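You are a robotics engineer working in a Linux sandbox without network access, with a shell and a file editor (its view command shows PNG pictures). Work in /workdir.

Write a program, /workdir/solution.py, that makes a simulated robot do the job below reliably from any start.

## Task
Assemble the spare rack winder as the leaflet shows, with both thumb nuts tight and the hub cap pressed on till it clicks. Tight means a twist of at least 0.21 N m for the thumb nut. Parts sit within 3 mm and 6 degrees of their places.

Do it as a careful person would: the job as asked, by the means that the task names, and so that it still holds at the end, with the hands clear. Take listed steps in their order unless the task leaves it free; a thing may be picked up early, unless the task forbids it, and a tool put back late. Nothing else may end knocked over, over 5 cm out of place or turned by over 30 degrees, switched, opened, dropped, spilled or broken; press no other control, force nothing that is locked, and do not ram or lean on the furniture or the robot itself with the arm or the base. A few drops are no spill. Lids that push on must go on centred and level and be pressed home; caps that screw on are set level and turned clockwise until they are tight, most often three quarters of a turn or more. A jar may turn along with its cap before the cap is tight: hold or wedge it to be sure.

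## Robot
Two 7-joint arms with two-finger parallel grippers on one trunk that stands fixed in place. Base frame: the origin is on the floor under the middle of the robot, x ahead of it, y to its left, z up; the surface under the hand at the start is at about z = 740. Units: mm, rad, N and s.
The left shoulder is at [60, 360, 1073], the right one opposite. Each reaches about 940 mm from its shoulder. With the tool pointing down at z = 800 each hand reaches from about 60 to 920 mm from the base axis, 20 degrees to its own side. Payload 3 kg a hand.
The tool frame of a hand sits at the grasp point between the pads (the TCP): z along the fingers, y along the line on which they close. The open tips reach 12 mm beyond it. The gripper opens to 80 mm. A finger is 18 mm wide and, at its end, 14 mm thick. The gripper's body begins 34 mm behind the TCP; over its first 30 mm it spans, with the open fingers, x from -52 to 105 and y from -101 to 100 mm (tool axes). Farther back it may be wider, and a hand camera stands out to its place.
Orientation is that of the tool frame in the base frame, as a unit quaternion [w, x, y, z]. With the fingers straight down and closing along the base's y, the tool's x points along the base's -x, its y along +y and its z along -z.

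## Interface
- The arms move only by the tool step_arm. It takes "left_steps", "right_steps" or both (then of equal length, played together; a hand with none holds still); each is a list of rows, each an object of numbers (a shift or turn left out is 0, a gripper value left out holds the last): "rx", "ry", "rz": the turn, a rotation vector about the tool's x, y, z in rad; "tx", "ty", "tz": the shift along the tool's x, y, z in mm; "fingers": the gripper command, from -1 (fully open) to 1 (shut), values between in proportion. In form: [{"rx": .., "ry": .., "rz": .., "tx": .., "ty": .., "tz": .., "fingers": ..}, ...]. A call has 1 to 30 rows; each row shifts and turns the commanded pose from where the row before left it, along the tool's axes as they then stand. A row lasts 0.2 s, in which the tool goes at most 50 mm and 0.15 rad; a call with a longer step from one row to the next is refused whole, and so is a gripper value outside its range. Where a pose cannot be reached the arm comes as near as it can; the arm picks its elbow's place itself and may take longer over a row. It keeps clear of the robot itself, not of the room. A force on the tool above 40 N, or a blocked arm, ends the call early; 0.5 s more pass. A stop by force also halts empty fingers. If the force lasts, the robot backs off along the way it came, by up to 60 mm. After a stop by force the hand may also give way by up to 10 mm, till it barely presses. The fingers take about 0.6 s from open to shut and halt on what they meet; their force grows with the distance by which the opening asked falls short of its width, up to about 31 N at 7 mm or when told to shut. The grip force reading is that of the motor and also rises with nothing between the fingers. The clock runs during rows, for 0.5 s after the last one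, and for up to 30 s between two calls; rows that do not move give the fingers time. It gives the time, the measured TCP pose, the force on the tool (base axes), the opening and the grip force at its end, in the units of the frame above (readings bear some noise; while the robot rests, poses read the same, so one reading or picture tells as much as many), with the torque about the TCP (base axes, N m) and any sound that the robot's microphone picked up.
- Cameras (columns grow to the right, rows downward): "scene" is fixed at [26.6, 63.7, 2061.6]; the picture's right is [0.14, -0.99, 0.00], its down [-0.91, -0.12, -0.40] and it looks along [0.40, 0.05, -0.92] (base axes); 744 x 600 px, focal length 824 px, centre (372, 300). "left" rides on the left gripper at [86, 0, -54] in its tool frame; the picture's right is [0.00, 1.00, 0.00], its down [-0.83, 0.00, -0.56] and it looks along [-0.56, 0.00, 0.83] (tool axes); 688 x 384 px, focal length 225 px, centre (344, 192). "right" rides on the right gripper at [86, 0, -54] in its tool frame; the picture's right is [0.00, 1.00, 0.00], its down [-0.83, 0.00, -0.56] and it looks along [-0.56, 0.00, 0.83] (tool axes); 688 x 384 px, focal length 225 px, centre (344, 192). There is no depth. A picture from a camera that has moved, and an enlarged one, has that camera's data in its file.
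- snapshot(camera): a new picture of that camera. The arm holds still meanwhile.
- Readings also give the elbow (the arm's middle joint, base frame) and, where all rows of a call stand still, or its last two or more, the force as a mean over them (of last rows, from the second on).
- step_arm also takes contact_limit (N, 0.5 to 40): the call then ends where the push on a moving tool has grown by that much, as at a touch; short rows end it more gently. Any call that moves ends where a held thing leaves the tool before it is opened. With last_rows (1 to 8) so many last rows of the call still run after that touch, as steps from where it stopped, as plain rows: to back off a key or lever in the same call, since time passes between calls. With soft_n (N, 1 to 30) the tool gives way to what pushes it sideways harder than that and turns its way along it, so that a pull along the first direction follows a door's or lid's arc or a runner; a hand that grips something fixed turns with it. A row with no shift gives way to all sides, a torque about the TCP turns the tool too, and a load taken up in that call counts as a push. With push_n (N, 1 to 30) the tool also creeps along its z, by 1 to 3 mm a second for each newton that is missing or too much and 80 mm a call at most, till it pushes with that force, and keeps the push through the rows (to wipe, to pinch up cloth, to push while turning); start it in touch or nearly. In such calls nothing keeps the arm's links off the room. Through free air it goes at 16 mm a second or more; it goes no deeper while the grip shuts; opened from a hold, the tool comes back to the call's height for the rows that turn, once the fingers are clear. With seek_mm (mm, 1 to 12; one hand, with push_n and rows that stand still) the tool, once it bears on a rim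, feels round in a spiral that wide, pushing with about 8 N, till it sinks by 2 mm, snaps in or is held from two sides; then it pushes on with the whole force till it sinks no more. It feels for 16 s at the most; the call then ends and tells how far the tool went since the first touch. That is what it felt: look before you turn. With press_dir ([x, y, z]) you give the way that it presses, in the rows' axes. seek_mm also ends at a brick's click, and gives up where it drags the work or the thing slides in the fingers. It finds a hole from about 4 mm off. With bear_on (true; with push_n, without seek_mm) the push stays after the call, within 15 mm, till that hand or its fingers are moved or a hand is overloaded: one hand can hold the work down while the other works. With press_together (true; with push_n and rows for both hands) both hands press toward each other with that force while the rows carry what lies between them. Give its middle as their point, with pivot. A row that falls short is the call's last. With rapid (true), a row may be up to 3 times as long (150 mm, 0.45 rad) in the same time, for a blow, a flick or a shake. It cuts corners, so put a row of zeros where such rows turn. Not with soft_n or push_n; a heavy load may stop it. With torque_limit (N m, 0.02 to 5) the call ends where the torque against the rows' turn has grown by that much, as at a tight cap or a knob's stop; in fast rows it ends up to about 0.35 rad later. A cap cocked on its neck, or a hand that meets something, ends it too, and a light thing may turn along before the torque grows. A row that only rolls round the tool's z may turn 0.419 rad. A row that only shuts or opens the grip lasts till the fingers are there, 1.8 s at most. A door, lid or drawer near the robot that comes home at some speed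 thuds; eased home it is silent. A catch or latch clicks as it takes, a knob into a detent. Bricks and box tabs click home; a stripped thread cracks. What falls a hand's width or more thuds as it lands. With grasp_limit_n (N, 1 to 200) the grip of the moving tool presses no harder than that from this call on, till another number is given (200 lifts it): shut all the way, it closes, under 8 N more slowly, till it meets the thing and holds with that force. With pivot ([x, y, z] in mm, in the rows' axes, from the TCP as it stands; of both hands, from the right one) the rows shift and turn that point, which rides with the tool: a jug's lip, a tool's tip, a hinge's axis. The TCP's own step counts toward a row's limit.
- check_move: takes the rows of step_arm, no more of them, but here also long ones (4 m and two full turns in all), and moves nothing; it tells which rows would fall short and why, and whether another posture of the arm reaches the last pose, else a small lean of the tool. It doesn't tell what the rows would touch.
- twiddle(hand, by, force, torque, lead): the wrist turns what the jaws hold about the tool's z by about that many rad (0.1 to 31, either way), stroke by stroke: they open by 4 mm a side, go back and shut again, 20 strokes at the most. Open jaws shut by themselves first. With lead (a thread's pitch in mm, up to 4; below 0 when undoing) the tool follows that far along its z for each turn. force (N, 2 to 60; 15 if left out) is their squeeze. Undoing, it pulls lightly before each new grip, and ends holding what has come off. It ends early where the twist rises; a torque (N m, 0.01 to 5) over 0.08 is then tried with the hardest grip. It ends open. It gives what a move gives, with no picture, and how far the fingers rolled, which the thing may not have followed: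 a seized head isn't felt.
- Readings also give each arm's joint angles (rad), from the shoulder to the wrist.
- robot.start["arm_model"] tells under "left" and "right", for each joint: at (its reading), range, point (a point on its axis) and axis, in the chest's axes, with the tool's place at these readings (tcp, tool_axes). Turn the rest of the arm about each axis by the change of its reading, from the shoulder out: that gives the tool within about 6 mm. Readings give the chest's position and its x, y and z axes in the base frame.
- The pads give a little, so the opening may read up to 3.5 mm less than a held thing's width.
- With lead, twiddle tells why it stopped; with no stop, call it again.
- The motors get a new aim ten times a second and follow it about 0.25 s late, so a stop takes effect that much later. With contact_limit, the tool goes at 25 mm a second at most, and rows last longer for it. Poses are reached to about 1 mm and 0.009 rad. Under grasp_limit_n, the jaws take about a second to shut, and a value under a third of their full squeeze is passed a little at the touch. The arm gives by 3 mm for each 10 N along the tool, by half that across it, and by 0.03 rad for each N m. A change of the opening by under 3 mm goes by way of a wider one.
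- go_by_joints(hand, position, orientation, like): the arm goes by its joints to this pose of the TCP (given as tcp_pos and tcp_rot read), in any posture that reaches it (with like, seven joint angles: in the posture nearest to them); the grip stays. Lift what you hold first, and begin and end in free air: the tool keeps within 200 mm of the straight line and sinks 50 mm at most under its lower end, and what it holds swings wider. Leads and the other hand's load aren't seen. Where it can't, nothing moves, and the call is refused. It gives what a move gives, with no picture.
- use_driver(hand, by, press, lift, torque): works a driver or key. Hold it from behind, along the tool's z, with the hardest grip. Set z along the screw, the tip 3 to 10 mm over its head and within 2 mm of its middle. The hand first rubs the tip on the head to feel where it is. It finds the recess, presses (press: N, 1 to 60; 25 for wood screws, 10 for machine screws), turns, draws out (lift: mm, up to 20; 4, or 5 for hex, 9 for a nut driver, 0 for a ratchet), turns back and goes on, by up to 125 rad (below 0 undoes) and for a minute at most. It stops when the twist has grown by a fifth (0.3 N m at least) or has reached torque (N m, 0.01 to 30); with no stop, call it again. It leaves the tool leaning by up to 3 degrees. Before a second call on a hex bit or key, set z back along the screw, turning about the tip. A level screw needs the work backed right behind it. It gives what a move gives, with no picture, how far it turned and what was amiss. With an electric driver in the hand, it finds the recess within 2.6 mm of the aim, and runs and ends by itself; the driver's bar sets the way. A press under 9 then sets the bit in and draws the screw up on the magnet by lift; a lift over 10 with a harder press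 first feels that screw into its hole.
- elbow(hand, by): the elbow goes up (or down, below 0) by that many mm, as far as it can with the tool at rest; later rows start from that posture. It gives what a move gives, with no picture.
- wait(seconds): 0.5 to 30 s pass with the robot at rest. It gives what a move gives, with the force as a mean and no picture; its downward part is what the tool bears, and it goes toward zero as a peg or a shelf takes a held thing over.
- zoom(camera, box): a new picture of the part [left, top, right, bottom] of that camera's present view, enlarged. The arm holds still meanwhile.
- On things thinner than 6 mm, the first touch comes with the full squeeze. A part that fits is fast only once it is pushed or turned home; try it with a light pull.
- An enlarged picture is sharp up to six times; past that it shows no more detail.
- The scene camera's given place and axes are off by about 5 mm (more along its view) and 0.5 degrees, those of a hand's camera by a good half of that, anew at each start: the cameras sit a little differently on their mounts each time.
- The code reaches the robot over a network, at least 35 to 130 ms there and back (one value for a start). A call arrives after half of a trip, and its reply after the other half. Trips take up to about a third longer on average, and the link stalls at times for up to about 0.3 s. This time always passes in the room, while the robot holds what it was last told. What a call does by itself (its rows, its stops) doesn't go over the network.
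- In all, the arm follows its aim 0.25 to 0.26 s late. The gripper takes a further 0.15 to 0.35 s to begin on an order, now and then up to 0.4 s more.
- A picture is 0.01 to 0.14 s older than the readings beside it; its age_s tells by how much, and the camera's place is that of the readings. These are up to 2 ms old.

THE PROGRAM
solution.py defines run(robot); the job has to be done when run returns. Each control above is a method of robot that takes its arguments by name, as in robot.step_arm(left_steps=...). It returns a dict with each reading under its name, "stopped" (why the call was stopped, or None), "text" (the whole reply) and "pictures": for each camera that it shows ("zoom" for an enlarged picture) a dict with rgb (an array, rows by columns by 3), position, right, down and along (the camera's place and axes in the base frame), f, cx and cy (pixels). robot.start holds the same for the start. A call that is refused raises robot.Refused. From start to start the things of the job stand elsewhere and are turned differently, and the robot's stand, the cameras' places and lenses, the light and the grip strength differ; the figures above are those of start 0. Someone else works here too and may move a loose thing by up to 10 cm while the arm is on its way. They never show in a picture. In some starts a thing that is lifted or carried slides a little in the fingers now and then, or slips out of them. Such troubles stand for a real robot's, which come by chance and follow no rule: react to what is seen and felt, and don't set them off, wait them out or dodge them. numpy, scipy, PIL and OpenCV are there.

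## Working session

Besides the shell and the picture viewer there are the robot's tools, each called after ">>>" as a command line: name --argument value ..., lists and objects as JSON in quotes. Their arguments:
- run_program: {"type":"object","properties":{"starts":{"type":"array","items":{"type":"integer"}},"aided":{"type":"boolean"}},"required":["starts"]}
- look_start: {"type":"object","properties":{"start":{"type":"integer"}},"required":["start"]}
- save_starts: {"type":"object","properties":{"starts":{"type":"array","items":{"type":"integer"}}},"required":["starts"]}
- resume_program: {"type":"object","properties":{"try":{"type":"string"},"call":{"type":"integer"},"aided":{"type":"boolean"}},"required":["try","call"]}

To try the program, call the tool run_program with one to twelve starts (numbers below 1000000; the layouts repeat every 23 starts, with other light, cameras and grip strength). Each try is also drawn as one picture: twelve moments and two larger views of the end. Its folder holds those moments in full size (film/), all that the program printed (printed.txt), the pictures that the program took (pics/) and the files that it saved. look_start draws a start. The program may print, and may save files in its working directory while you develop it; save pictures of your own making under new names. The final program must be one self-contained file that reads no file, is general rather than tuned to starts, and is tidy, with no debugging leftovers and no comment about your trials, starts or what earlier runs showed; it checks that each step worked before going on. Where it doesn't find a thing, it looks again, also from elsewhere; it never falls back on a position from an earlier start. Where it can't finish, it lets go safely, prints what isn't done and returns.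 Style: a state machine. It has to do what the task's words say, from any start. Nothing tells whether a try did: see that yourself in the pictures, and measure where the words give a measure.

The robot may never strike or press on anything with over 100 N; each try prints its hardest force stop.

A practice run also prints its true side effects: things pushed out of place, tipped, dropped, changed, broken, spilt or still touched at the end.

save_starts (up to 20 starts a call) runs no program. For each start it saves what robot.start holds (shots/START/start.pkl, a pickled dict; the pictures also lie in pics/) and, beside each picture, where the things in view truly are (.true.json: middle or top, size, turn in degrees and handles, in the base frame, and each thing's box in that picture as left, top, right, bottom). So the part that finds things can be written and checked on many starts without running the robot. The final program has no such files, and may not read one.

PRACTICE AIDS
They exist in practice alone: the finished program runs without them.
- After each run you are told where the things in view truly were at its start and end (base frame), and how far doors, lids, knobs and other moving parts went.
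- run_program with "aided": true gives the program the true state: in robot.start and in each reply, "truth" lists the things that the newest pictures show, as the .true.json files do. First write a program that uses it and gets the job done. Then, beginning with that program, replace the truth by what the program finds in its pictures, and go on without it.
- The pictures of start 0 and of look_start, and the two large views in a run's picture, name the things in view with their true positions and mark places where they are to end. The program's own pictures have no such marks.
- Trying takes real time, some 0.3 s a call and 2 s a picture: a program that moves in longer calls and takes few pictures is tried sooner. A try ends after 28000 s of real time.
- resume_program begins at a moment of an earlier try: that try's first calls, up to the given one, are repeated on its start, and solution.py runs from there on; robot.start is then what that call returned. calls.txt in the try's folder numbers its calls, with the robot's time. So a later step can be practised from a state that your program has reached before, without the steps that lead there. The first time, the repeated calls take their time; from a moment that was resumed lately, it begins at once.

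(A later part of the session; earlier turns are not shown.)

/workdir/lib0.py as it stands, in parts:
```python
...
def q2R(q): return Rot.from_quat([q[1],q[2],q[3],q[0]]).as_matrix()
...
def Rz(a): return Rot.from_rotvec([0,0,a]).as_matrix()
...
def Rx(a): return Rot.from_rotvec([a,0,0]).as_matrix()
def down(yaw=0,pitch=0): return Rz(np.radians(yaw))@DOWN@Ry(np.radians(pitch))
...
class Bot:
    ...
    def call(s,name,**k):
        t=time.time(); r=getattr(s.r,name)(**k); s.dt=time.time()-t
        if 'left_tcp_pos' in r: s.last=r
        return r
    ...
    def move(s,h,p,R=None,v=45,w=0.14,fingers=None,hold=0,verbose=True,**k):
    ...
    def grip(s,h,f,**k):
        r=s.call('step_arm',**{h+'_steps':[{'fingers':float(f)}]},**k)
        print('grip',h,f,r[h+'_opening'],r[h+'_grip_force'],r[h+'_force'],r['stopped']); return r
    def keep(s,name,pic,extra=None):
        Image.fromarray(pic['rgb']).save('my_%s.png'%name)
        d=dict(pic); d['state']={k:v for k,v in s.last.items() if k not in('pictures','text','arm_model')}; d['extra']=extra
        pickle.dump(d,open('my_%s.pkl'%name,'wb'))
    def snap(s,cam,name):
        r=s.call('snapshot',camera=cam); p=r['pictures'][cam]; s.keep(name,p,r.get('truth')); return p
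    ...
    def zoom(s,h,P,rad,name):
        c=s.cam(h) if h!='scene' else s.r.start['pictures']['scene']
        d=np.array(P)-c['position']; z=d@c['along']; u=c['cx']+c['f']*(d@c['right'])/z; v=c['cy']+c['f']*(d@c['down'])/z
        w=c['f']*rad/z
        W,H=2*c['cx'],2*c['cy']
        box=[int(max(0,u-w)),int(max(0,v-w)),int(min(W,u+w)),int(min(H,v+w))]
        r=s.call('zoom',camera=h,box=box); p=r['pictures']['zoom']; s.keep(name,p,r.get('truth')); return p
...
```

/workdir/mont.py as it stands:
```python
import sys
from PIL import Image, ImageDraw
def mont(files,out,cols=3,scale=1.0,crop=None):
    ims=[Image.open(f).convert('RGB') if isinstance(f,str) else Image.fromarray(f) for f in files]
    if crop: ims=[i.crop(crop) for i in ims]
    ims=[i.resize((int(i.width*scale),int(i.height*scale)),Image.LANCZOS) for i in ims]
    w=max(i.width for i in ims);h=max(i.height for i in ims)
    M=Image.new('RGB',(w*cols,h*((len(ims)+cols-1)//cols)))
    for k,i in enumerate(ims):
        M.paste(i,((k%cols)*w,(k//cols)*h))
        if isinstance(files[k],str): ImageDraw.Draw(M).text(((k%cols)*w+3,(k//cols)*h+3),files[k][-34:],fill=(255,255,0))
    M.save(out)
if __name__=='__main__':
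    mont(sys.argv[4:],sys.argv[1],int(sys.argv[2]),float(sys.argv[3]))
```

View /workdir/v/a.png

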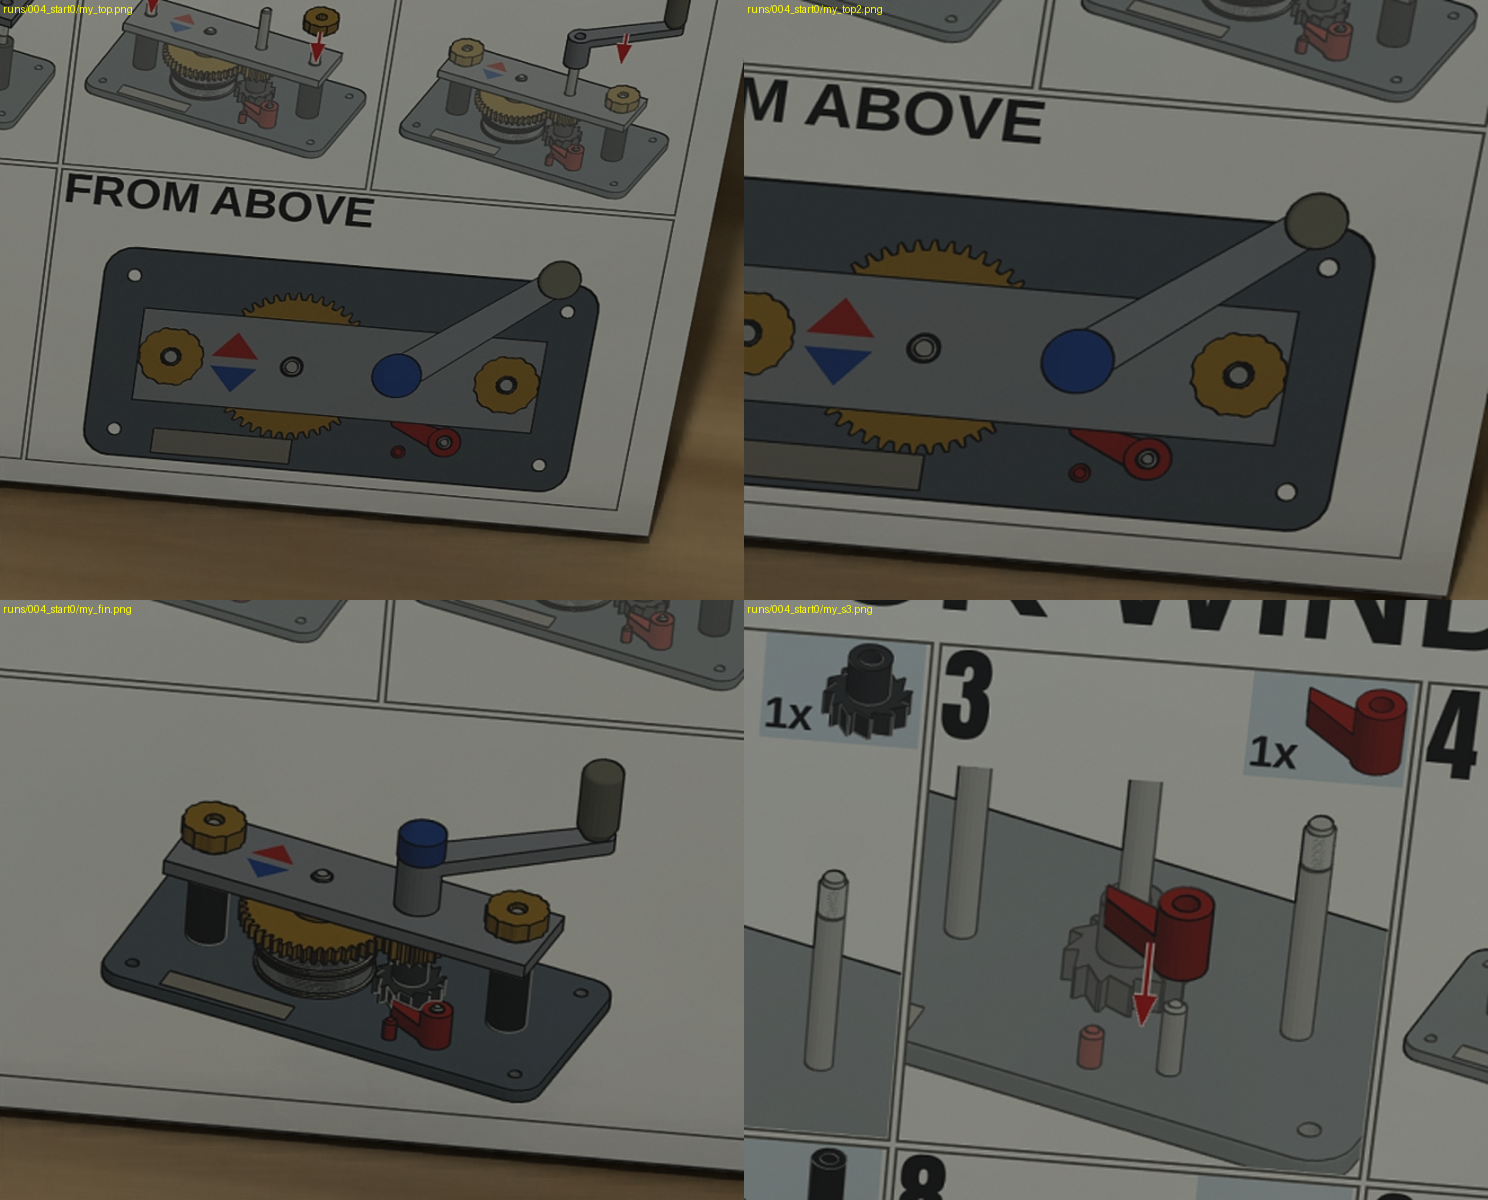

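View /workdir/v/b.png

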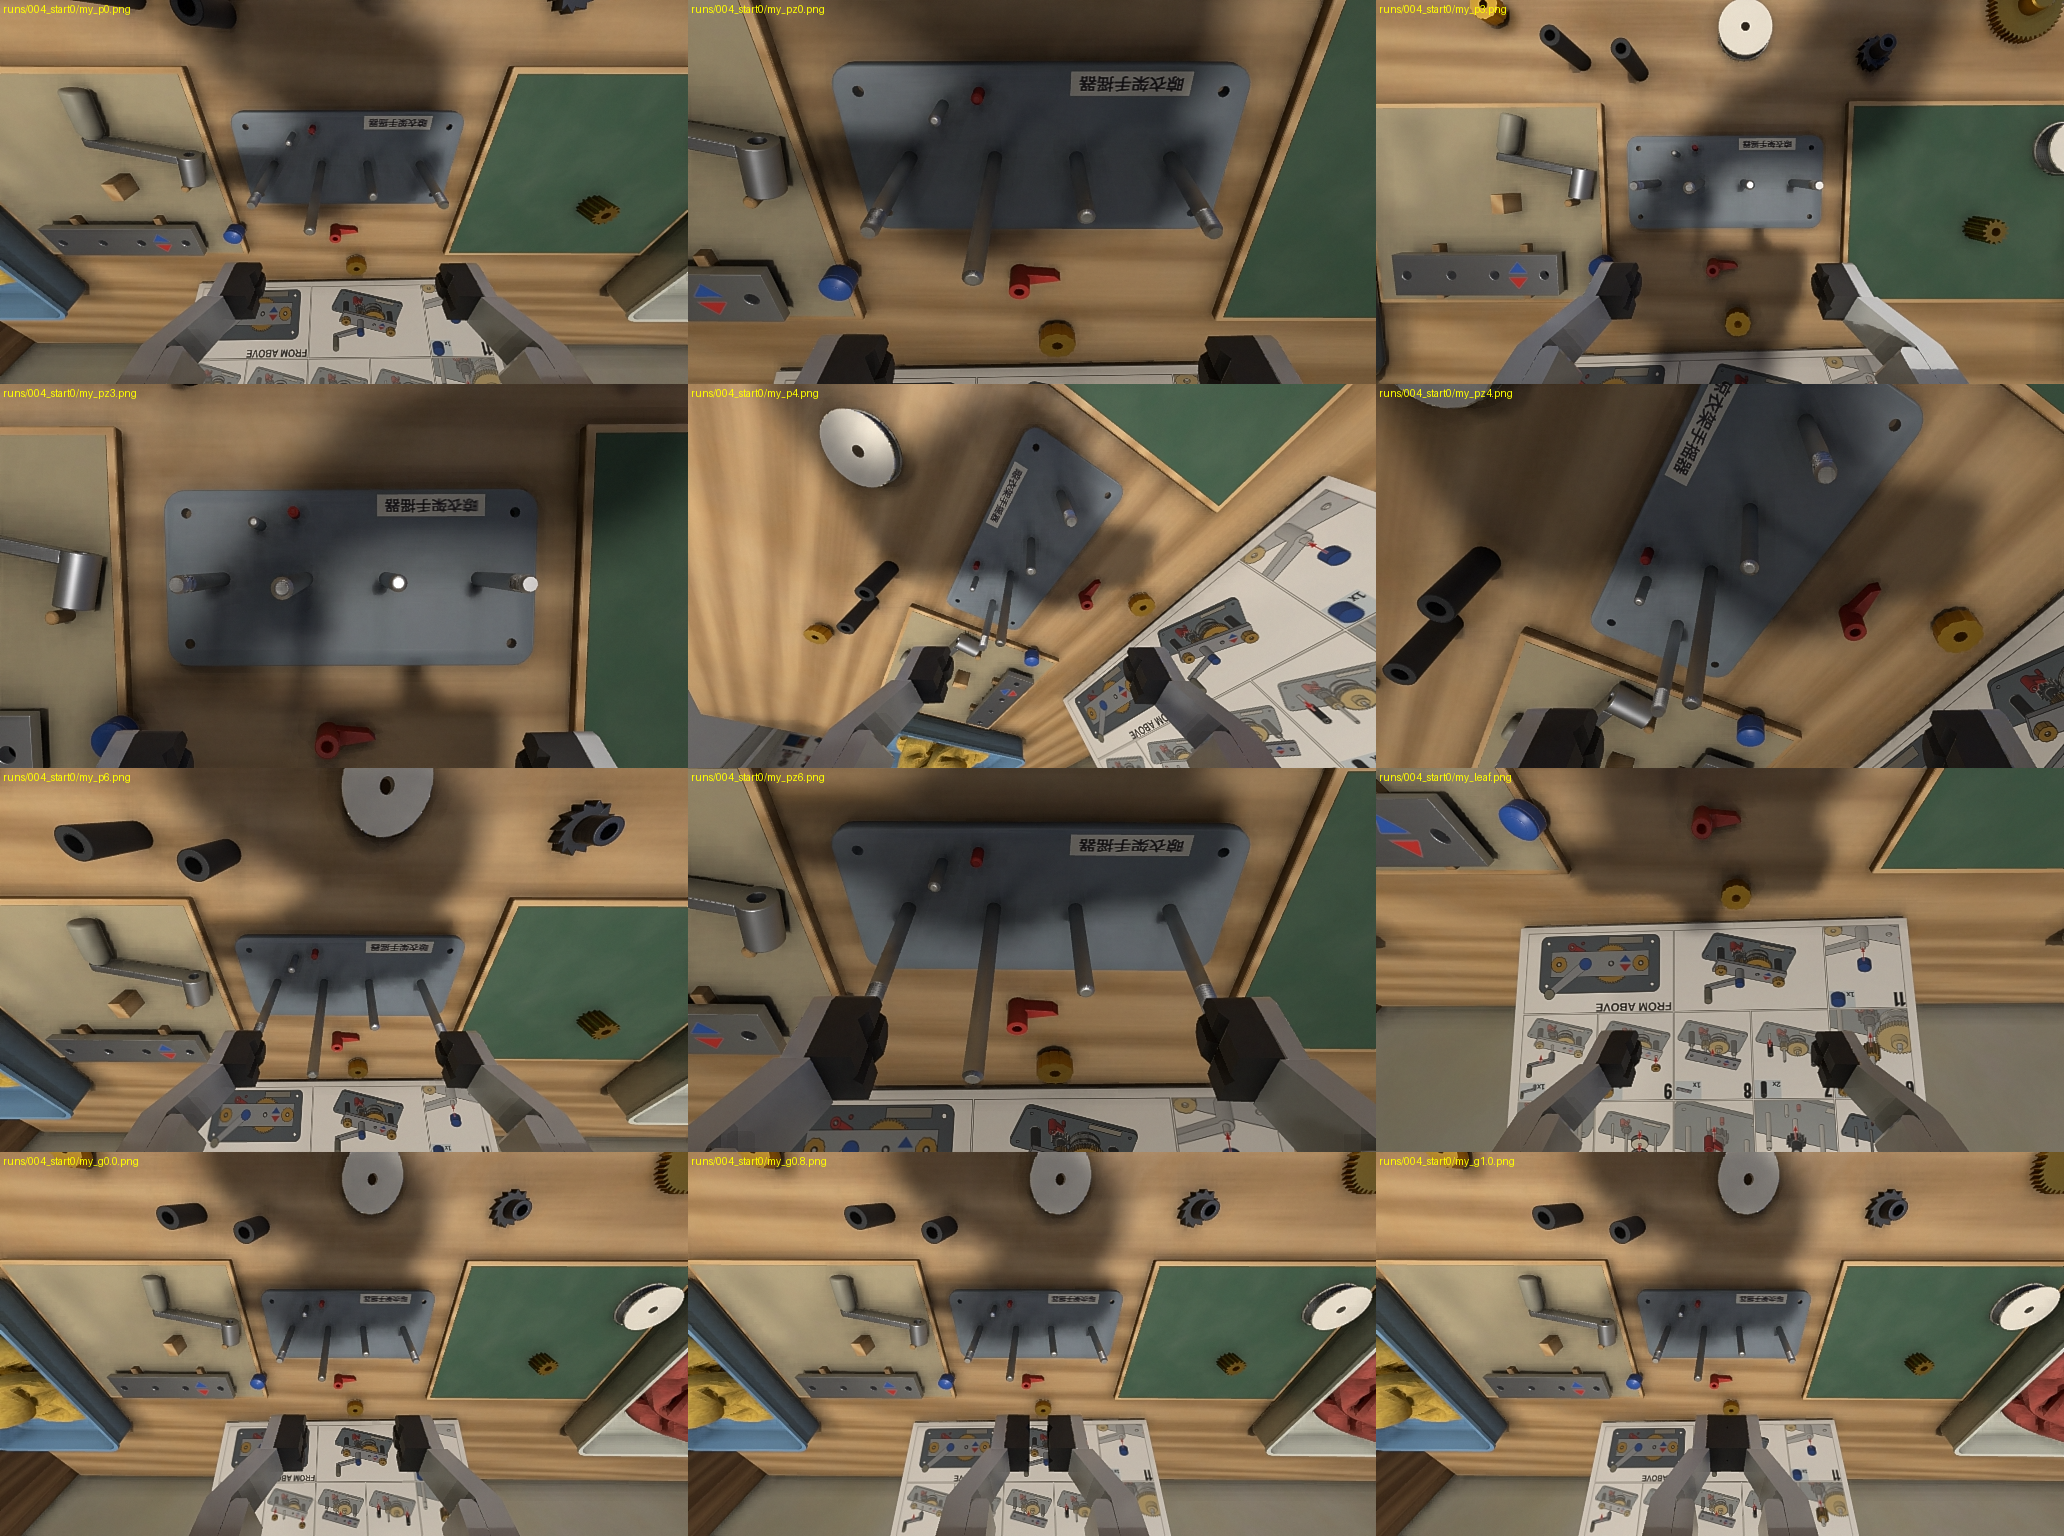

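```bash
cd /workdir; cat > e2.py <<'E'
def run(robot):
    b=Bot(robot)
    h='left'
    def show(tag,r): print(tag,r[h+'_tcp_pos'],r[h+'_tcp_rot'],r[h+'_force'],r['clock'],'%.1f'%b.dt)
    b.move('right',[500,-450,1050],down())
    b.move(h,[600,70,900],down())
    for i in range(3): show('wait',b.call('wait',seconds=0.5))
    for i in range(2): show('zero',b.call('step_arm',left_steps=[{'tx':0}]))
    for d in (0.2,0.2,0.2,0.2,0.5,0.5,-0.5,-0.5,-0.5,1,1,-1,-1):
        show('tx %.1f'%d,b.call('step_arm',left_steps=[{'tx':d}]))
    show('wait',b.call('wait',seconds=0.5))
    for d in (0.3,0.3,0.3,-0.3,-0.3,-0.3):
        show('ty %.1f'%d,b.call('step_arm',left_steps=[{'ty':d}]))
    show('wait',b.call('wait',seconds=0.5))
    show('tz 30',b.call('step_arm',left_steps=[{'tz':-10}]*3))
    show('wait',b.call('wait',seconds=0.5))
    show('tz 30',b.call('step_arm',left_steps=[{'tz':10}]*3+[{'tz':0}]*2))
    show('wait',b.call('wait',seconds=0.5))
    show('y100',b.call('step_arm',left_steps=[{'ty':50}]*2))
    show('zero',b.call('step_arm',left_steps=[{'tx':0}]))
    show('y-100',b.call('step_arm',left_steps=[{'ty':-50}]*2))
    show('zero',b.call('step_arm',left_steps=[{'tx':0}]))
    show('wait',b.call('wait',seconds=0.5))
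    # finger close-ups
    for n,box in dict(fl=[200,240,290,340],fr=[410,240,500,340]).items():
        r=b.call('zoom',camera='left',box=box); b.keep(n,r['pictures']['zoom'])
    b.move('left',[600,100,950],down(0,0))
    R=Rz(np.radians(0))@Rx(np.radians(55))@down(0)
    b.move('right',[600,-80,950],Rx(np.radians(55))@down(90))
    b.snap('right','fing'); b.zoom('right',[600,100,980],80,'fingz'); b.zoom('right',[600,140,950],25,'fingz2')
    b.snap('left','fing_l'); b.zoom('left',[600,-80,950],60,'fingz_l')
    b.snap('scene','fing_s')
E
cat lib0.py e2.py > solution.py
```

```text
(no output)
```

>>> run_program --starts '[0]'

```text
start 0: the program ran to its end; ended at 43 s after 47 calls; force stops 0; side effects: none; picture: runs/005_start0/film.png
truly, at the start (base frame, mm): wire drum middle [583.0, 420.0, 756.0], turned -90.0 degrees; wire drum middle [462.0, 91.0, 747.0], turned -70.0 degrees; large gear middle [438.0, 378.0, 749.0], turned 172.0 degrees; ratchet wheel middle [485.0, 225.0, 753.0], turned -115.0 degrees; small gear middle [667.0, 339.0, 759.0], turned 50.0 degrees; pawl middle [710.0, 68.0, 750.0], turned -88.0 degrees; spacer sleeve middle [500.0, -20.0, 764.0], turned 40.0 degrees; spacer sleeve middle [489.0, -82.0, 764.0], turned -28.0 degrees; cover plate middle [713.0, -190.0, 761.0], turned -90.0 degrees; crank handle middle [590.0, -113.0, 758.0], turned -101.0 degrees; thumb nut middle [773.0, 84.0, 747.0], turned 169.0 degrees; thumb nut middle [440.0, -170.0, 747.0], turned -66.0 degrees; hub cap middle [707.0, -63.0, 757.0], turned 68.0 degrees; beige parts board middle [643.0, -190.0, 755.0], turned -90.0 degrees; green parts board middle [643.0, 330.0, 744.0], turned -90.0 degrees; winder wall plate middle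 [618.0, 70.0, 792.0], turned -90.0 degrees
truly, at the end (base frame, mm): wire drum middle [583.0, 420.0, 756.0], turned -90.0 degrees; wire drum middle [462.0, 91.0, 747.0], turned -70.0 degrees; large gear middle [438.0, 378.0, 749.0], turned 172.0 degrees; ratchet wheel middle [485.0, 225.0, 753.0], turned -115.0 degrees; small gear middle [667.0, 339.0, 759.0], turned 50.0 degrees; pawl middle [710.0, 68.0, 750.0], turned -88.0 degrees; spacer sleeve middle [500.0, -20.0, 764.0], turned 40.0 degrees; spacer sleeve middle [489.0, -82.0, 764.0], turned -28.0 degrees; cover plate middle [713.0, -190.0, 761.0], turned -90.0 degrees; crank handle middle [590.0, -113.0, 758.0], turned -101.0 degrees; thumb nut middle [773.0, 84.0, 747.0], turned 169.0 degrees; thumb nut middle [440.0, -170.0, 747.0], turned -66.0 degrees; hub cap middle [707.0, -63.0, 757.0], turned 68.0 degrees; winder wall plate middle [618.0, 70.0, 792.0], turned -90.0 degrees; beige parts board middle [643.0, -190.0, 755.0], turned -90.0 degrees; green parts board middle [643.0, 330.0, 744.0], turned -90.0 degrees
.2 [600.5, 69.3, 900.2] [0.0, -0.001, 1.0, 0.0] [0.5, -0.6, 0.3] 10.6 0.9
tx 0.2 [599.5, 69.4, 900.3] [0.0, 0.0, 1.0, 0.0] [0.4, 0.7, -0.5] 11.3 1.5
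tx 0.2 [599.5, 69.4, 900.3] [0.0, -0.001, 1.0, 0.0] [0.1, -0.5, 0.0] 12.1 1.0
tx 0.5 [598.5, 70.2, 900.2] [0.0, 0.0, 1.0, 0.0] [-0.5, 0.2, 0.6] 12.9 0.7
tx 0.5 [598.8, 69.9, 899.9] [0.0, 0.0, 1.0, 0.0] [0.9, -0.6, 0.1] 13.7 1.0
tx -0.5 [598.8, 69.9, 899.9] [0.0, 0.0, 1.0, 0.0] [0.2, -1.0, -0.4] 14.5 0.9
tx -0.5 [598.8, 69.9, 899.9] [0.0, 0.0, 1.0, 0.0] [0.3, -0.4, -0.2] 15.3 0.9
tx -0.5 [599.8, 70.1, 900.0] [0.0, -0.001, 1.0, 0.0] [0.2, -0.1, 0.5] 16.1 0.8
tx 1.0 [598.8, 70.1, 899.8] [0.0, -0.001, 1.0, 0.0] [-0.4, 0.0, 0.9] 16.9 1.5
tx 1.0 [597.9, 69.6, 900.0] [0.0, -0.001, 1.0, 0.0] [-0.5, 0.0, 0.1] 17.7 1.0
tx -1.0 [597.9, 69.7, 900.0] [0.0, -0.001, 1.0, 0.0] [0.0, 0.0, 0.3] 18.5 1.0
tx -1.0 [599.5, 70.2, 900.2] [0.0, -0.001, 1.0, 0.0] [-0.5, -0.7, 0.5] 19.3 0.8
wait [599.5, 70.2, 900.2] [0.0, -0.001, 1.0, 0.0] [0.0, -0.8, -0.4] 20.4 1.1
ty 0.3 [599.5, 70.2, 900.2] [0.0, -0.001, 1.0, 0.0] [0.0, -0.7, 0.1] 21.2 0.9
ty 0.3 [600.3, 71.0, 900.1] [0.0, 0.0, 1.0, 0.0] [-0.1, 0.2, -0.8] 22.0 1.5
ty 0.3 [600.2, 71.0, 900.1] [0.0, 0.0, 1.0, 0.0] [0.0, -0.5, 1.0] 22.8 1.1
ty -0.3 [600.3, 71.0, 900.1] [0.0, -0.001, 1.0, 0.0] [-0.8, -0.2, -0.2] 23.6 1.2
ty -0.3 [600.4, 70.0, 900.1] [0.0, 0.0, 1.0, 0.0] [-0.2, 0.0, 0.7] 24.4 1.0
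ty -0.3 [599.3, 69.8, 900.0] [0.0, 0.0, 1.0, 0.0] [0.0, -0.4, 0.1] 25.2 0.9
wait [599.4, 69.9, 899.9] [0.0, -0.001, 1.0, 0.0] [-0.5, 0.3, 0.5] 26.3 1.0
tz 30 [600.0, 69.8, 930.4] [0.0, 0.0, 1.0, 0.0] [-0.4, 0.0, -0.5] 27.5 1.9
wait [599.9, 69.9, 930.0] [0.0, 0.0, 1.0, 0.0] [1.2, 0.0, -0.6] 28.6 1.3
tz 30 [599.9, 69.7, 900.2] [0.0, 0.0, 1.0, 0.0] [0.5, -0.6, 0.3] 30.2 1.8
wait [599.9, 69.7, 900.3] [0.0, -0.001, 1.0, 0.0] [-0.1, -0.4, -0.7] 31.3 1.3
y100 [600.8, 169.0, 898.8] [0.001, 0.0, 1.0, -0.002] [0.0, 0.5, 0.2] 32.3 1.1
zero [600.9, 168.8, 898.5] [0.0, 0.0, 1.0, 0.0] [1.1, 1.0, -0.7] 33.1 1.5
y-100 [599.7, 68.9, 896.6] [0.0, -0.002, 1.0, 0.002] [0.0, 0.6, 0.6] 34.1 1.2
zero [599.3, 68.3, 896.6] [0.0, -0.001, 1.0, 0.0] [-0.1, 0.4, 0.2] 34.9 0.8
wait [599.3, 68.4, 896.6] [0.0, -0.001, 1.0, 0.0] [-1.5, -0.4, 0.0] 36.0 1.3
move left [600. 100. 950.] err [1.6 0.6 2.5] [-0.11  0.    0.  ] F [0.7, 0.2, 0.9] T [0.02, 0.01, -0.03] op 80.1 0.1 None t 37.8 dt 1.5
move right [600. -80. 950.] err [-1.7 -1.  -2.3] [-0.17  0.03  0.11] F [-0.3, -0.4, -0.5] T [0.03, 0.0, -0.01] op 80.0 0.0 None t 41.0 dt 4.3
```

```bash
cd /workdir; R=$(ls -d runs/*/ | tail -1); cat $R/printed.txt; python3 mont.py v/a.png 3 1 $R/my_{fl,fr,fing,fingz,fingz2,fing_l,fingz_l,fing_s}.png
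```

```text
move right [ 500. -450. 1050.] err [1.4 1.7 1.3] [ 0.11 -0.11  0.11] F [0.6, -0.2, 0.4] T [-0.04, 0.02, 0.0] op 80.0 0.0 None t 2.3 dt 1.7
move left [600.  70. 900.] err [ 1.  -1.3  0.7] [0.23 0.11 0.11] F [-0.3, 0.1, 1.1] T [-0.01, -0.01, -0.01] op 80.1 0.1 None t 4.1 dt 1.5
wait [600.7, 68.2, 900.2] [0.0, -0.001, 1.0, 0.0] [0.3, -0.1, 0.3] 5.2 1.0
wait [600.7, 68.2, 900.2] [0.0, -0.001, 1.0, 0.0] [-0.2, 0.1, 1.1] 6.3 1.4
wait [600.7, 68.2, 900.2] [0.0, -0.001, 1.0, 0.0] [0.7, -0.7, 0.2] 7.4 1.4
zero [600.7, 68.2, 900.2] [0.0, -0.001, 1.0, 0.0] [-0.5, 0.2, 0.5] 8.2 0.7
zero [600.7, 68.2, 900.2] [0.0, -0.001, 1.0, 0.0] [-0.7, 0.0, -0.4] 8.9 0.7
tx 0.2 [600.5, 69.3, 900.1] [0.0, -0.001, 1.0, 0.0] [0.6, 0.4, 0.0] 9.8 0.7
tx 0.2 [600.5, 69.3, 900.2] [0.0, -0.001, 1.0, 0.0] [0.5, -0.6, 0.3] 10.6 0.9
tx 0.2 [599.5, 69.4, 900.3] [0.0, 0.0, 1.0, 0.0] [0.4, 0.7, -0.5] 11.3 1.5
tx 0.2 [599.5, 69.4, 900.3] [0.0, -0.001, 1.0, 0.0] [0.1, -0.5, 0.0] 12.1 1.0
tx 0.5 [598.5, 70.2, 900.2] [0.0, 0.0, 1.0, 0.0] [-0.5, 0.2, 0.6] 12.9 0.7
tx 0.5 [598.8, 69.9, 899.9] [0.0, 0.0, 1.0, 0.0] [0.9, -0.6, 0.1] 13.7 1.0
tx -0.5 [598.8, 69.9, 899.9] [0.0, 0.0, 1.0, 0.0] [0.2, -1.0, -0.4] 14.5 0.9
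tx -0.5 [598.8, 69.9, 899.9] [0.0, 0.0, 1.0, 0.0] [0.3, -0.4, -0.2] 15.3 0.9
tx -0.5 [599.8, 70.1, 900.0] [0.0, -0.001, 1.0, 0.0] [0.2, -0.1, 0.5] 16.1 0.8
tx 1.0 [598.8, 70.1, 899.8] [0.0, -0.001, 1.0, 0.0] [-0.4, 0.0, 0.9] 16.9 1.5
tx 1.0 [597.9, 69.6, 900.0] [0.0, -0.001, 1.0, 0.0] [-0.5, 0.0, 0.1] 17.7 1.0
tx -1.0 [597.9, 69.7, 900.0] [0.0, -0.001, 1.0, 0.0] [0.0, 0.0, 0.3] 18.5 1.0
tx -1.0 [599.5, 70.2, 900.2] [0.0, -0.001, 1.0, 0.0] [-0.5, -0.7, 0.5] 19.3 0.8
wait [599.5, 70.2, 900.2] [0.0, -0.001, 1.0, 0.0] [0.0, -0.8, -0.4] 20.4 1.1
ty 0.3 [599.5, 70.2, 900.2] [0.0, -0.001, 1.0, 0.0] [0.0, -0.7, 0.1] 21.2 0.9
ty 0.3 [600.3, 71.0, 900.1] [0.0, 0.0, 1.0, 0.0] [-0.1, 0.2, -0.8] 22.0 1.5
ty 0.3 [600.2, 71.0, 900.1] [0.0, 0.0, 1.0, 0.0] [0.0, -0.5, 1.0] 22.8 1.1
ty -0.3 [600.3, 71.0, 900.1] [0.0, -0.001, 1.0, 0.0] [-0.8, -0.2, -0.2] 23.6 1.2
ty -0.3 [600.4, 70.0, 900.1] [0.0, 0.0, 1.0, 0.0] [-0.2, 0.0, 0.7] 24.4 1.0
ty -0.3 [599.3, 69.8, 900.0] [0.0, 0.0, 1.0, 0.0] [0.0, -0.4, 0.1] 25.2 0.9
wait [599.4, 69.9, 899.9] [0.0, -0.001, 1.0, 0.0] [-0.5, 0.3, 0.5] 26.3 1.0
tz 30 [600.0, 69.8, 930.4] [0.0, 0.0, 1.0, 0.0] [-0.4, 0.0, -0.5] 27.5 1.9
wait [599.9, 69.9, 930.0] [0.0, 0.0, 1.0, 0.0] [1.2, 0.0, -0.6] 28.6 1.3
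tz 30 [599.9, 69.7, 900.2] [0.0, 0.0, 1.0, 0.0] [0.5, -0.6, 0.3] 30.2 1.8
wait [599.9, 69.7, 900.3] [0.0, -0.001, 1.0, 0.0] [-0.1, -0.4, -0.7] 31.3 1.3
y100 [600.8, 169.0, 898.8] [0.001, 0.0, 1.0, -0.002] [0.0, 0.5, 0.2] 32.3 1.1
zero [600.9, 168.8, 898.5] [0.0, 0.0, 1.0, 0.0] [1.1, 1.0, -0.7] 33.1 1.5
y-100 [599.7, 68.9, 896.6] [0.0, -0.002, 1.0, 0.002] [0.0, 0.6, 0.6] 34.1 1.2
zero [599.3, 68.3, 896.6] [0.0, -0.001, 1.0, 0.0] [-0.1, 0.4, 0.2] 34.9 0.8
wait [599.3, 68.4, 896.6] [0.0, -0.001, 1.0, 0.0] [-1.5, -0.4, 0.0] 36.0 1.3
move left [600. 100. 950.] err [1.6 0.6 2.5] [-0.11  0.    0.  ] F [0.7, 0.2, 0.9] T [0.02, 0.01, -0.03] op 80.1 0.1 None t 37.8 dt 1.5
move right [600. -80. 950.] err [-1.7 -1.  -2.3] [-0.17  0.03  0.11] F [-0.3, -0.4, -0.5] T [0.03, 0.0, -0.01] op 80.0 0.0 None t 41.0 dt 4.3
```

View /workdir/v/a.png

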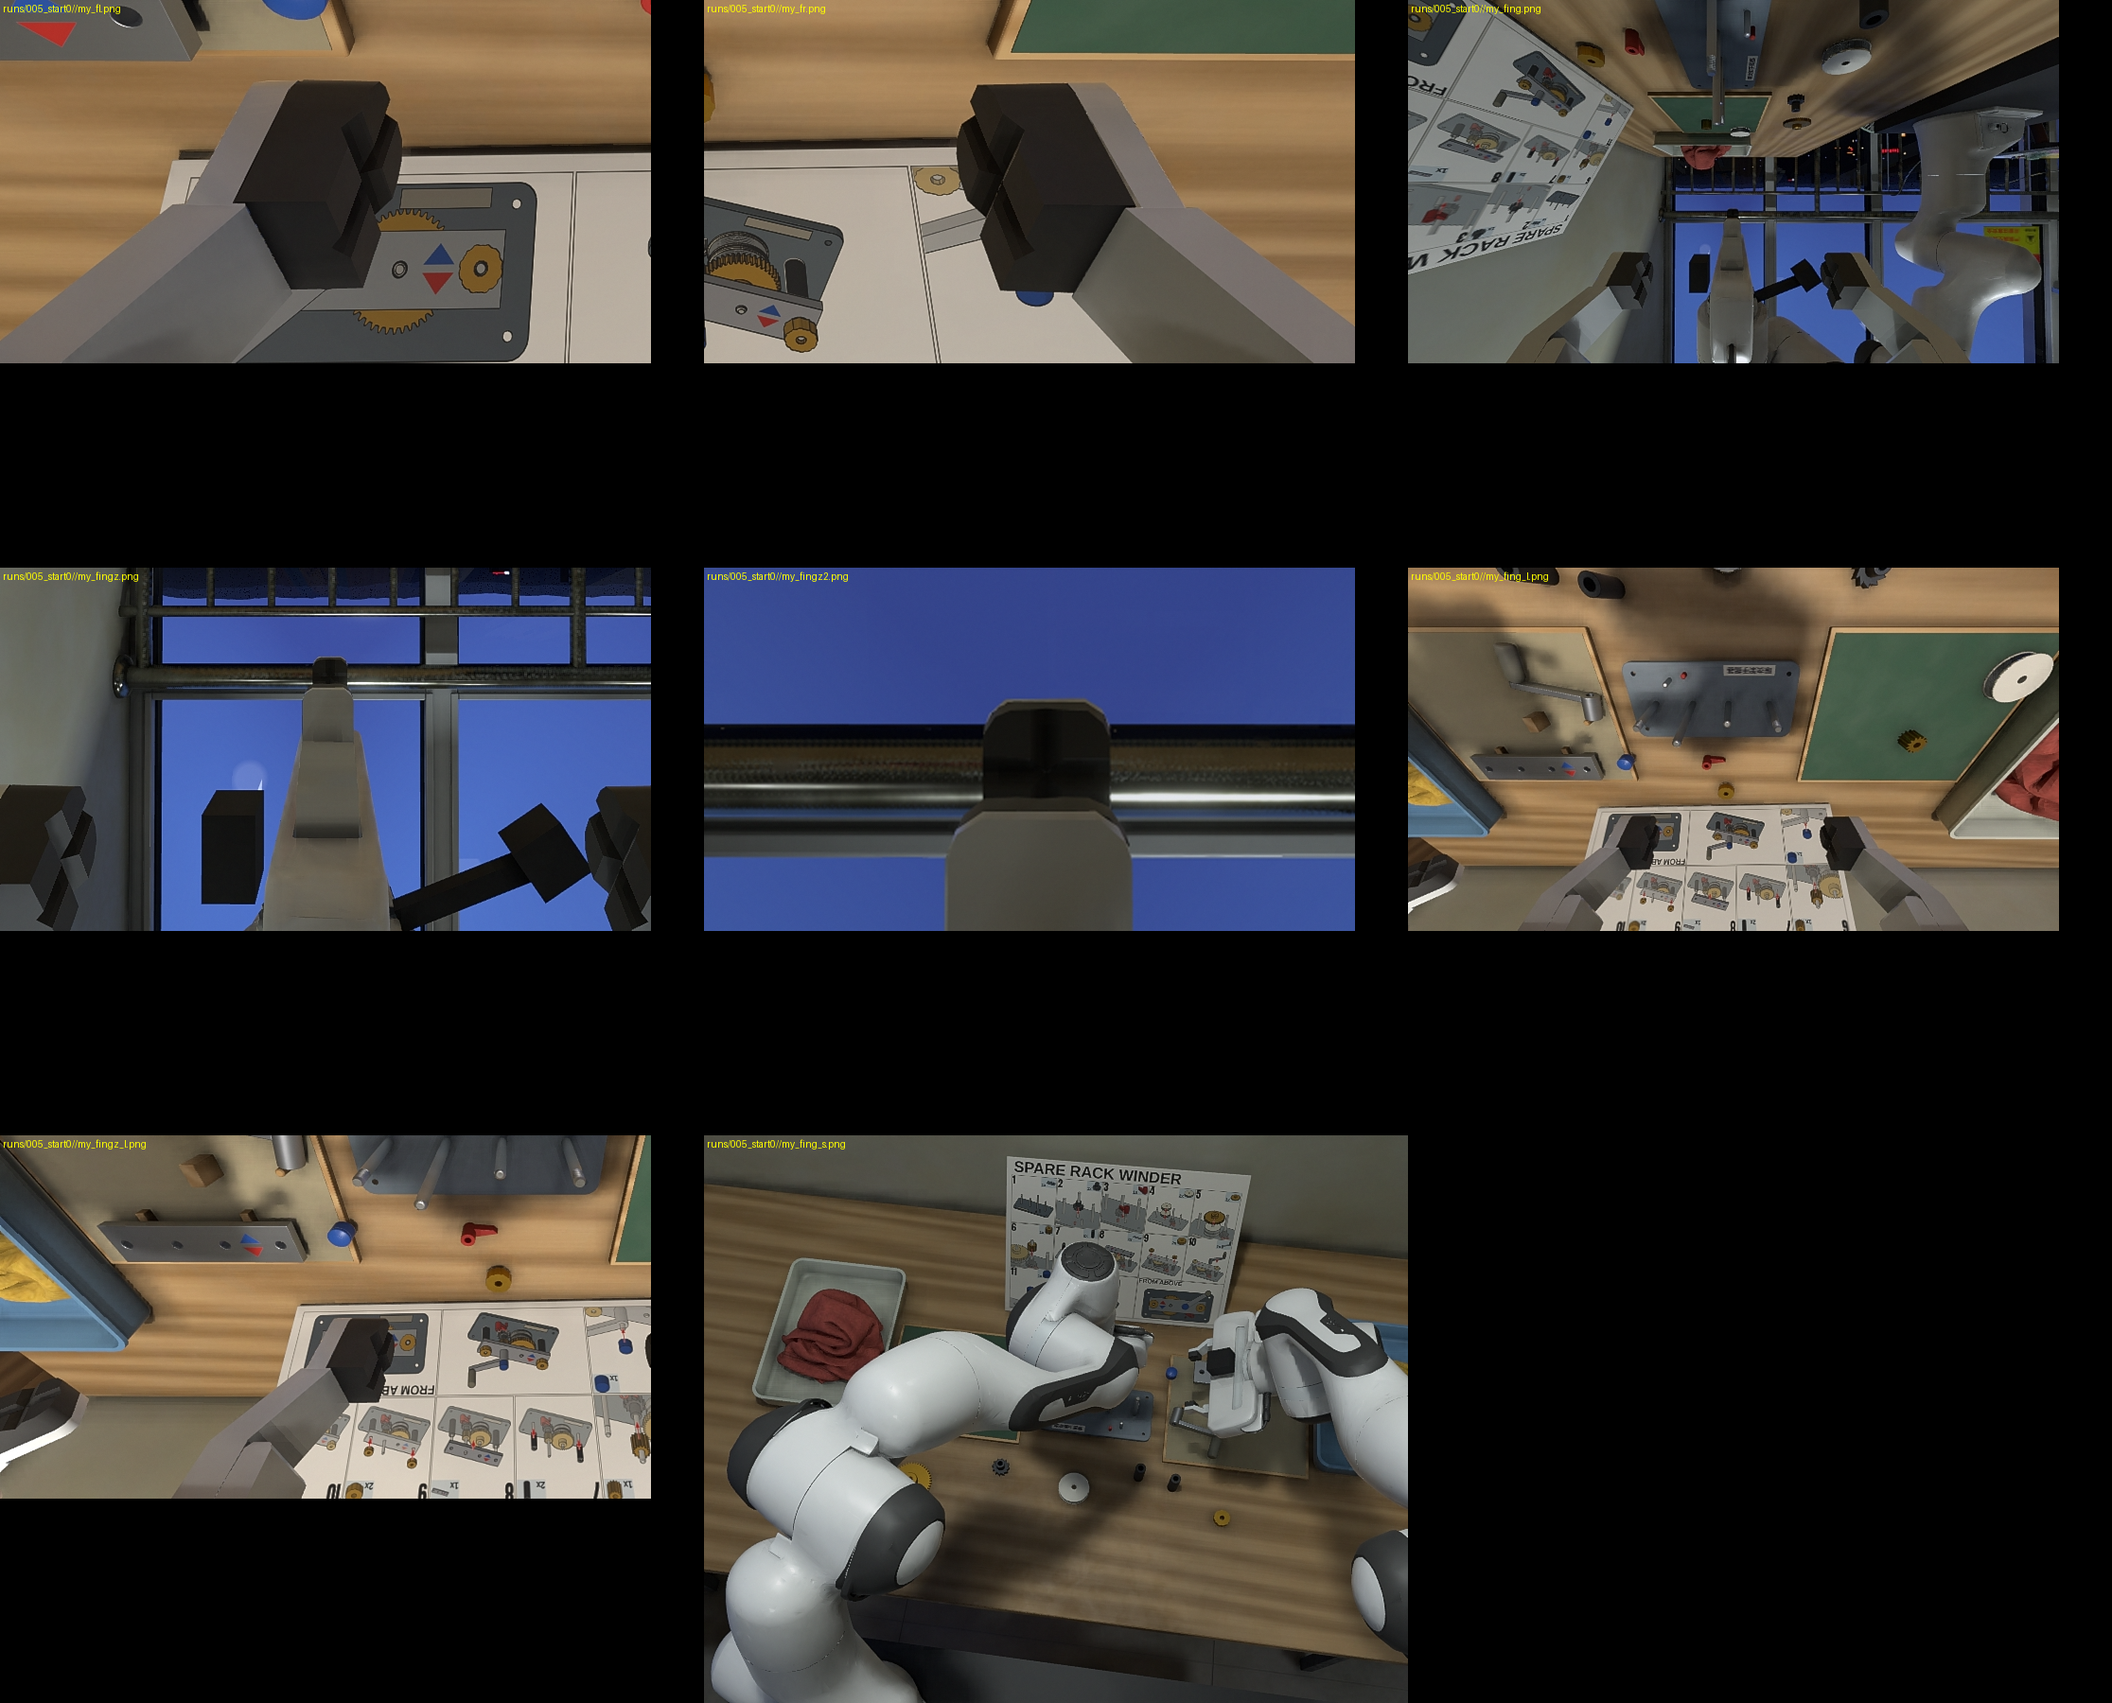

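```bash
cd /workdir; python3 - <<'E'
exec(open('lib0.py').read())
import glob
np.set_printoptions(precision=4,suppress=True,linewidth=200)
for f in sorted(glob.glob('runs/004_start0/my_[pgl]*.pkl')):
    d=pickle.load(open(f,'rb')); st=d['state']; p=np.array(st['left_tcp_pos']);R=q2R(st['left_tcp_rot'])
    print(f[-14:],R.T@(d['position']-p),R.T@d['right'],R.T@d['along'],d['f'],d['cx'],d['cy'])
for s in range(8):
    st=pickle.load(open(f'shots/{s}/start.pkl','rb'))
    for h in('left','right'):
        d=st['pictures'][h];p=np.array(st[h+'_tcp_pos']);R=q2R(st[h+'_tcp_rot'])
        print(s,h,R.T@(d['position']-p),R.T@d['right'],R.T@d['along'],d['f'], np.array(st['arm_model'][h]['tcp'])+[0,0,1073]-p)
E
```

```text
0/my_g-0.5.pkl [ 87.4718   0.3479 -54.8284] [ 0.0003  1.     -0.0007] [-0.5636  0.0007  0.8261] 224.9 344.0 192.0
0/my_g-1.0.pkl [ 87.4718   0.3479 -54.8284] [ 0.0003  1.     -0.0007] [-0.5636  0.0008  0.8261] 224.9 344.0 192.0
t0/my_g0.0.pkl [ 87.4718   0.3479 -54.8284] [ 0.0003  1.     -0.0007] [-0.5637  0.0007  0.8261] 224.9 344.0 192.0
t0/my_g0.5.pkl [ 87.4718   0.3479 -54.8284] [ 0.0003  1.     -0.0007] [-0.5636  0.0007  0.8261] 224.9 344.0 192.0
t0/my_g0.8.pkl [ 87.4718   0.3479 -54.8284] [ 0.0003  1.     -0.0007] [-0.5636  0.0008  0.8261] 224.9 344.0 192.0
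t0/my_g1.0.pkl [ 87.4718   0.3479 -54.8284] [ 0.0003  1.     -0.0007] [-0.5636  0.0007  0.8261] 224.9 344.0 192.0
t0/my_leaf.pkl [ 87.9057   0.8769 -54.6172] [ 0.0008  1.     -0.0007] [-0.5636  0.0011  0.826 ] 224.9 344.0 192.0
art0/my_p0.pkl [ 87.8072   0.692  -54.0225] [0.0002 1.     0.0027] [-0.5639 -0.002   0.8259] 224.9 344.0 192.0
art0/my_p3.pkl [ 87.5873   0.517  -53.7935] [0.0006 1.     0.0009] [-0.5635 -0.0004  0.8262] 224.9 344.0 192.0
art0/my_p4.pkl [ 87.247   -1.0087 -54.848 ] [ 0.003   1.     -0.0024] [-0.5628  0.0037  0.8265] 224.9 344.0 192.0
art0/my_p5.pkl [ 86.6068   1.2423 -54.3337] [0.0053 1.0001 0.0012] [-0.5637  0.0019  0.826 ] 224.9 344.0 192.0
art0/my_p6.pkl [ 87.6      0.2808 -54.8016] [ 0.0024  1.     -0.0002] [-0.5635  0.0015  0.826 ] 224.9 344.0 192.0
rt0/my_pz0.pkl [ 87.9064   1.1925 -54.1203] [-0.      1.      0.0041] [-0.5652 -0.0034  0.8249] 403.6 346.7 208.1
rt0/my_pz3.pkl [ 87.5382   0.7171 -53.7066] [0.0014 1.     0.0004] [-0.5638  0.0004  0.8259] 427.6 342.1 212.9
rt0/my_pz4.pkl [ 87.1736  -1.2818 -54.7478] [ 0.0052  1.     -0.0014] [-0.5622  0.0042  0.8269] 423.4 375.1 192.0
rt0/my_pz5.pkl [ 86.6198   1.4655 -54.333 ] [0.0037 1.0001 0.0012] [-0.5637  0.0009  0.826 ] 425.5 313.7 192.9
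rt0/my_pz6.pkl [ 87.5     -0.0188 -54.7004] [ 0.0045  1.     -0.0005] [-0.5629  0.003   0.8264] 409.3 342.2 100.1
0 left [ 87.9   0.1 -54.8] [0.0022 1.     0.    ] [-0.5637  0.0013  0.826 ] 224.9 [ 0.  -0.3 -0.1]
0 right [ 85.8   0.3 -54.3] [0.0019 1.     0.0001] [-0.5635  0.001   0.8262] 224.9 [-0.2 -0.3  0.1]
1 left [ 84.6   0.1 -54.4] [-0.0001  1.     -0.0003] [-0.563   0.0002  0.8264] 224.9 [ 0.1  0.1 -0.2]
1 right [ 86.6  -0.4 -54.2] [ 0.0009  1.     -0.0003] [-0.5633  0.0007  0.8262] 224.9 [0.  0.  0.2]
2 left [ 84.9   0.4 -54.5] [-0.0002  1.     -0.0017] [-0.5622  0.0012  0.827 ] 224.9 [ 0.1 -0.2 -0.1]
2 right [ 86.1012  -0.5278 -54.4   ] [-0.0019  1.     -0.0017] [-0.5622  0.0003  0.827 ] 224.9 [ 0.1 -0.2  0.1]
3 left [ 85.5   1.4 -54.6] [0.0007 1.     0.0004] [-0.5633  0.0001  0.8263] 224.9 [ 0.  -0.2  0. ]
3 right [ 85.8  -0.2 -54.1] [0.0008 1.     0.0006] [-0.5632  0.      0.8263] 224.9 [0.2 0.1 0.1]
4 left [ 87.7  -0.8 -54.6] [0.001  1.     0.0015] [-0.5626 -0.0007  0.8267] 224.9 [ 0.  -0.2  0. ]
4 right [ 86.    0.9 -54.1] [0.001  1.     0.0014] [-0.5628 -0.0006  0.8266] 224.9 [ 0.  -0.1  0.1]
5 left [ 85.6   1.2 -54.5] [ 0.0001  1.     -0.0001] [-0.5628  0.0001  0.8265] 224.9 [ 0.2 -0.2 -0.1]
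5 right [ 85.9  -0.5 -54. ] [0.0002 1.     0.    ] [-0.5631  0.      0.8265] 224.9 [ 0.1 -0.2 -0.1]
6 left [ 86.5   1.1 -54.5] [0.002  1.     0.0004] [-0.5624  0.0008  0.8268] 224.9 [ 0.1 -0.3 -0.1]
6 right [ 85.3  -0.4 -54.1] [0.0022 1.     0.0003] [-0.5624  0.001   0.8269] 224.9 [ 0.2 -0.2  0. ]
7 left [ 86.7   1.2 -54.7] [ 0.0021  1.     -0.0003] [-0.562   0.0015  0.8271] 224.9 [ 0.3 -0.1 -0.2]
7 right [ 85.8      0.0716 -54.    ] [ 0.0003  1.     -0.0003] [-0.5625  0.0004  0.8268] 224.9 [-0.2 -0.1 -0.1]
```

```bash
cd /workdir; cat > e3.py <<'E'
def run(robot):
    b=Bot(robot)
    T=robot.start['truth']
    park={'left':[450,450,1000],'right':[450,-450,1000]}
    def go(h,p,R):
        b.move(h,p,R,verbose=False,hold=2)
    def view(h,P,yaw,ang,z,rad,name,pitch=0):
        R=down(yaw,pitch); P=np.array(P,float)
        cz=z+(R@[86,0,-54])[2]
        C=P+Rz(np.radians(yaw))@[-(cz-P[2])*np.tan(np.radians(ang)),0,cz-P[2]]
        go(h,C-R@[86,0,-54],R); b.zoom(h,P,rad,name)
    for h,o in (('left','right'),('right','left')):
        go(o,park[o],down())
        P=[618,70,780]
        for i,(yaw,ang,pitch) in enumerate([(0,34,0),(0,0,30),(-70,30,0),(70,30,0),(-30,15,20),(30,40,-10)]):
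            view(h,P,yaw,ang,900,100,'plate_%s%d'%(h,i),pitch)
        for k,t in enumerate(T):
            n=t['name'].replace(' ','_')
            if 'board' in n or 'wall' in n: continue
            if (t['centre'][1]>0)!=(h=='left'): continue
            rad=max(t['size'])*0.62+4
            if 'cover' in n: rad=60
            if 'crank' in n: rad=48
            for j,(yaw,ang) in enumerate([(0,0),(0,55),(60 if h=='right' else -60,45)]):
                view(h,t['centre'],yaw,ang,865,rad,'%s%d_%d'%(n,k,j),10 if ang==0 else 0)
    # side views of the left hand
    go('right',[500,-200,1000],down())
    go('left',[550,150,1000],down())
    go('right',[550,-100,960],Rx(np.radians(55))@down(90)); b.zoom('right',[550,150,1080],130,'hand_side'); b.zoom('right',[550,150,1030],70,'hand_side2')
    for yaw in (-90,90):
        go('left',[550,150,1000],down(yaw)); b.zoom('right',[550,150,1080],130,'hand_%d'%yaw)
    b.grip('left',0.5); b.zoom('right',[550,150,1030],60,'hand_fing')
E
cat lib0.py e3.py > solution.py
```

```text
(no output)
```

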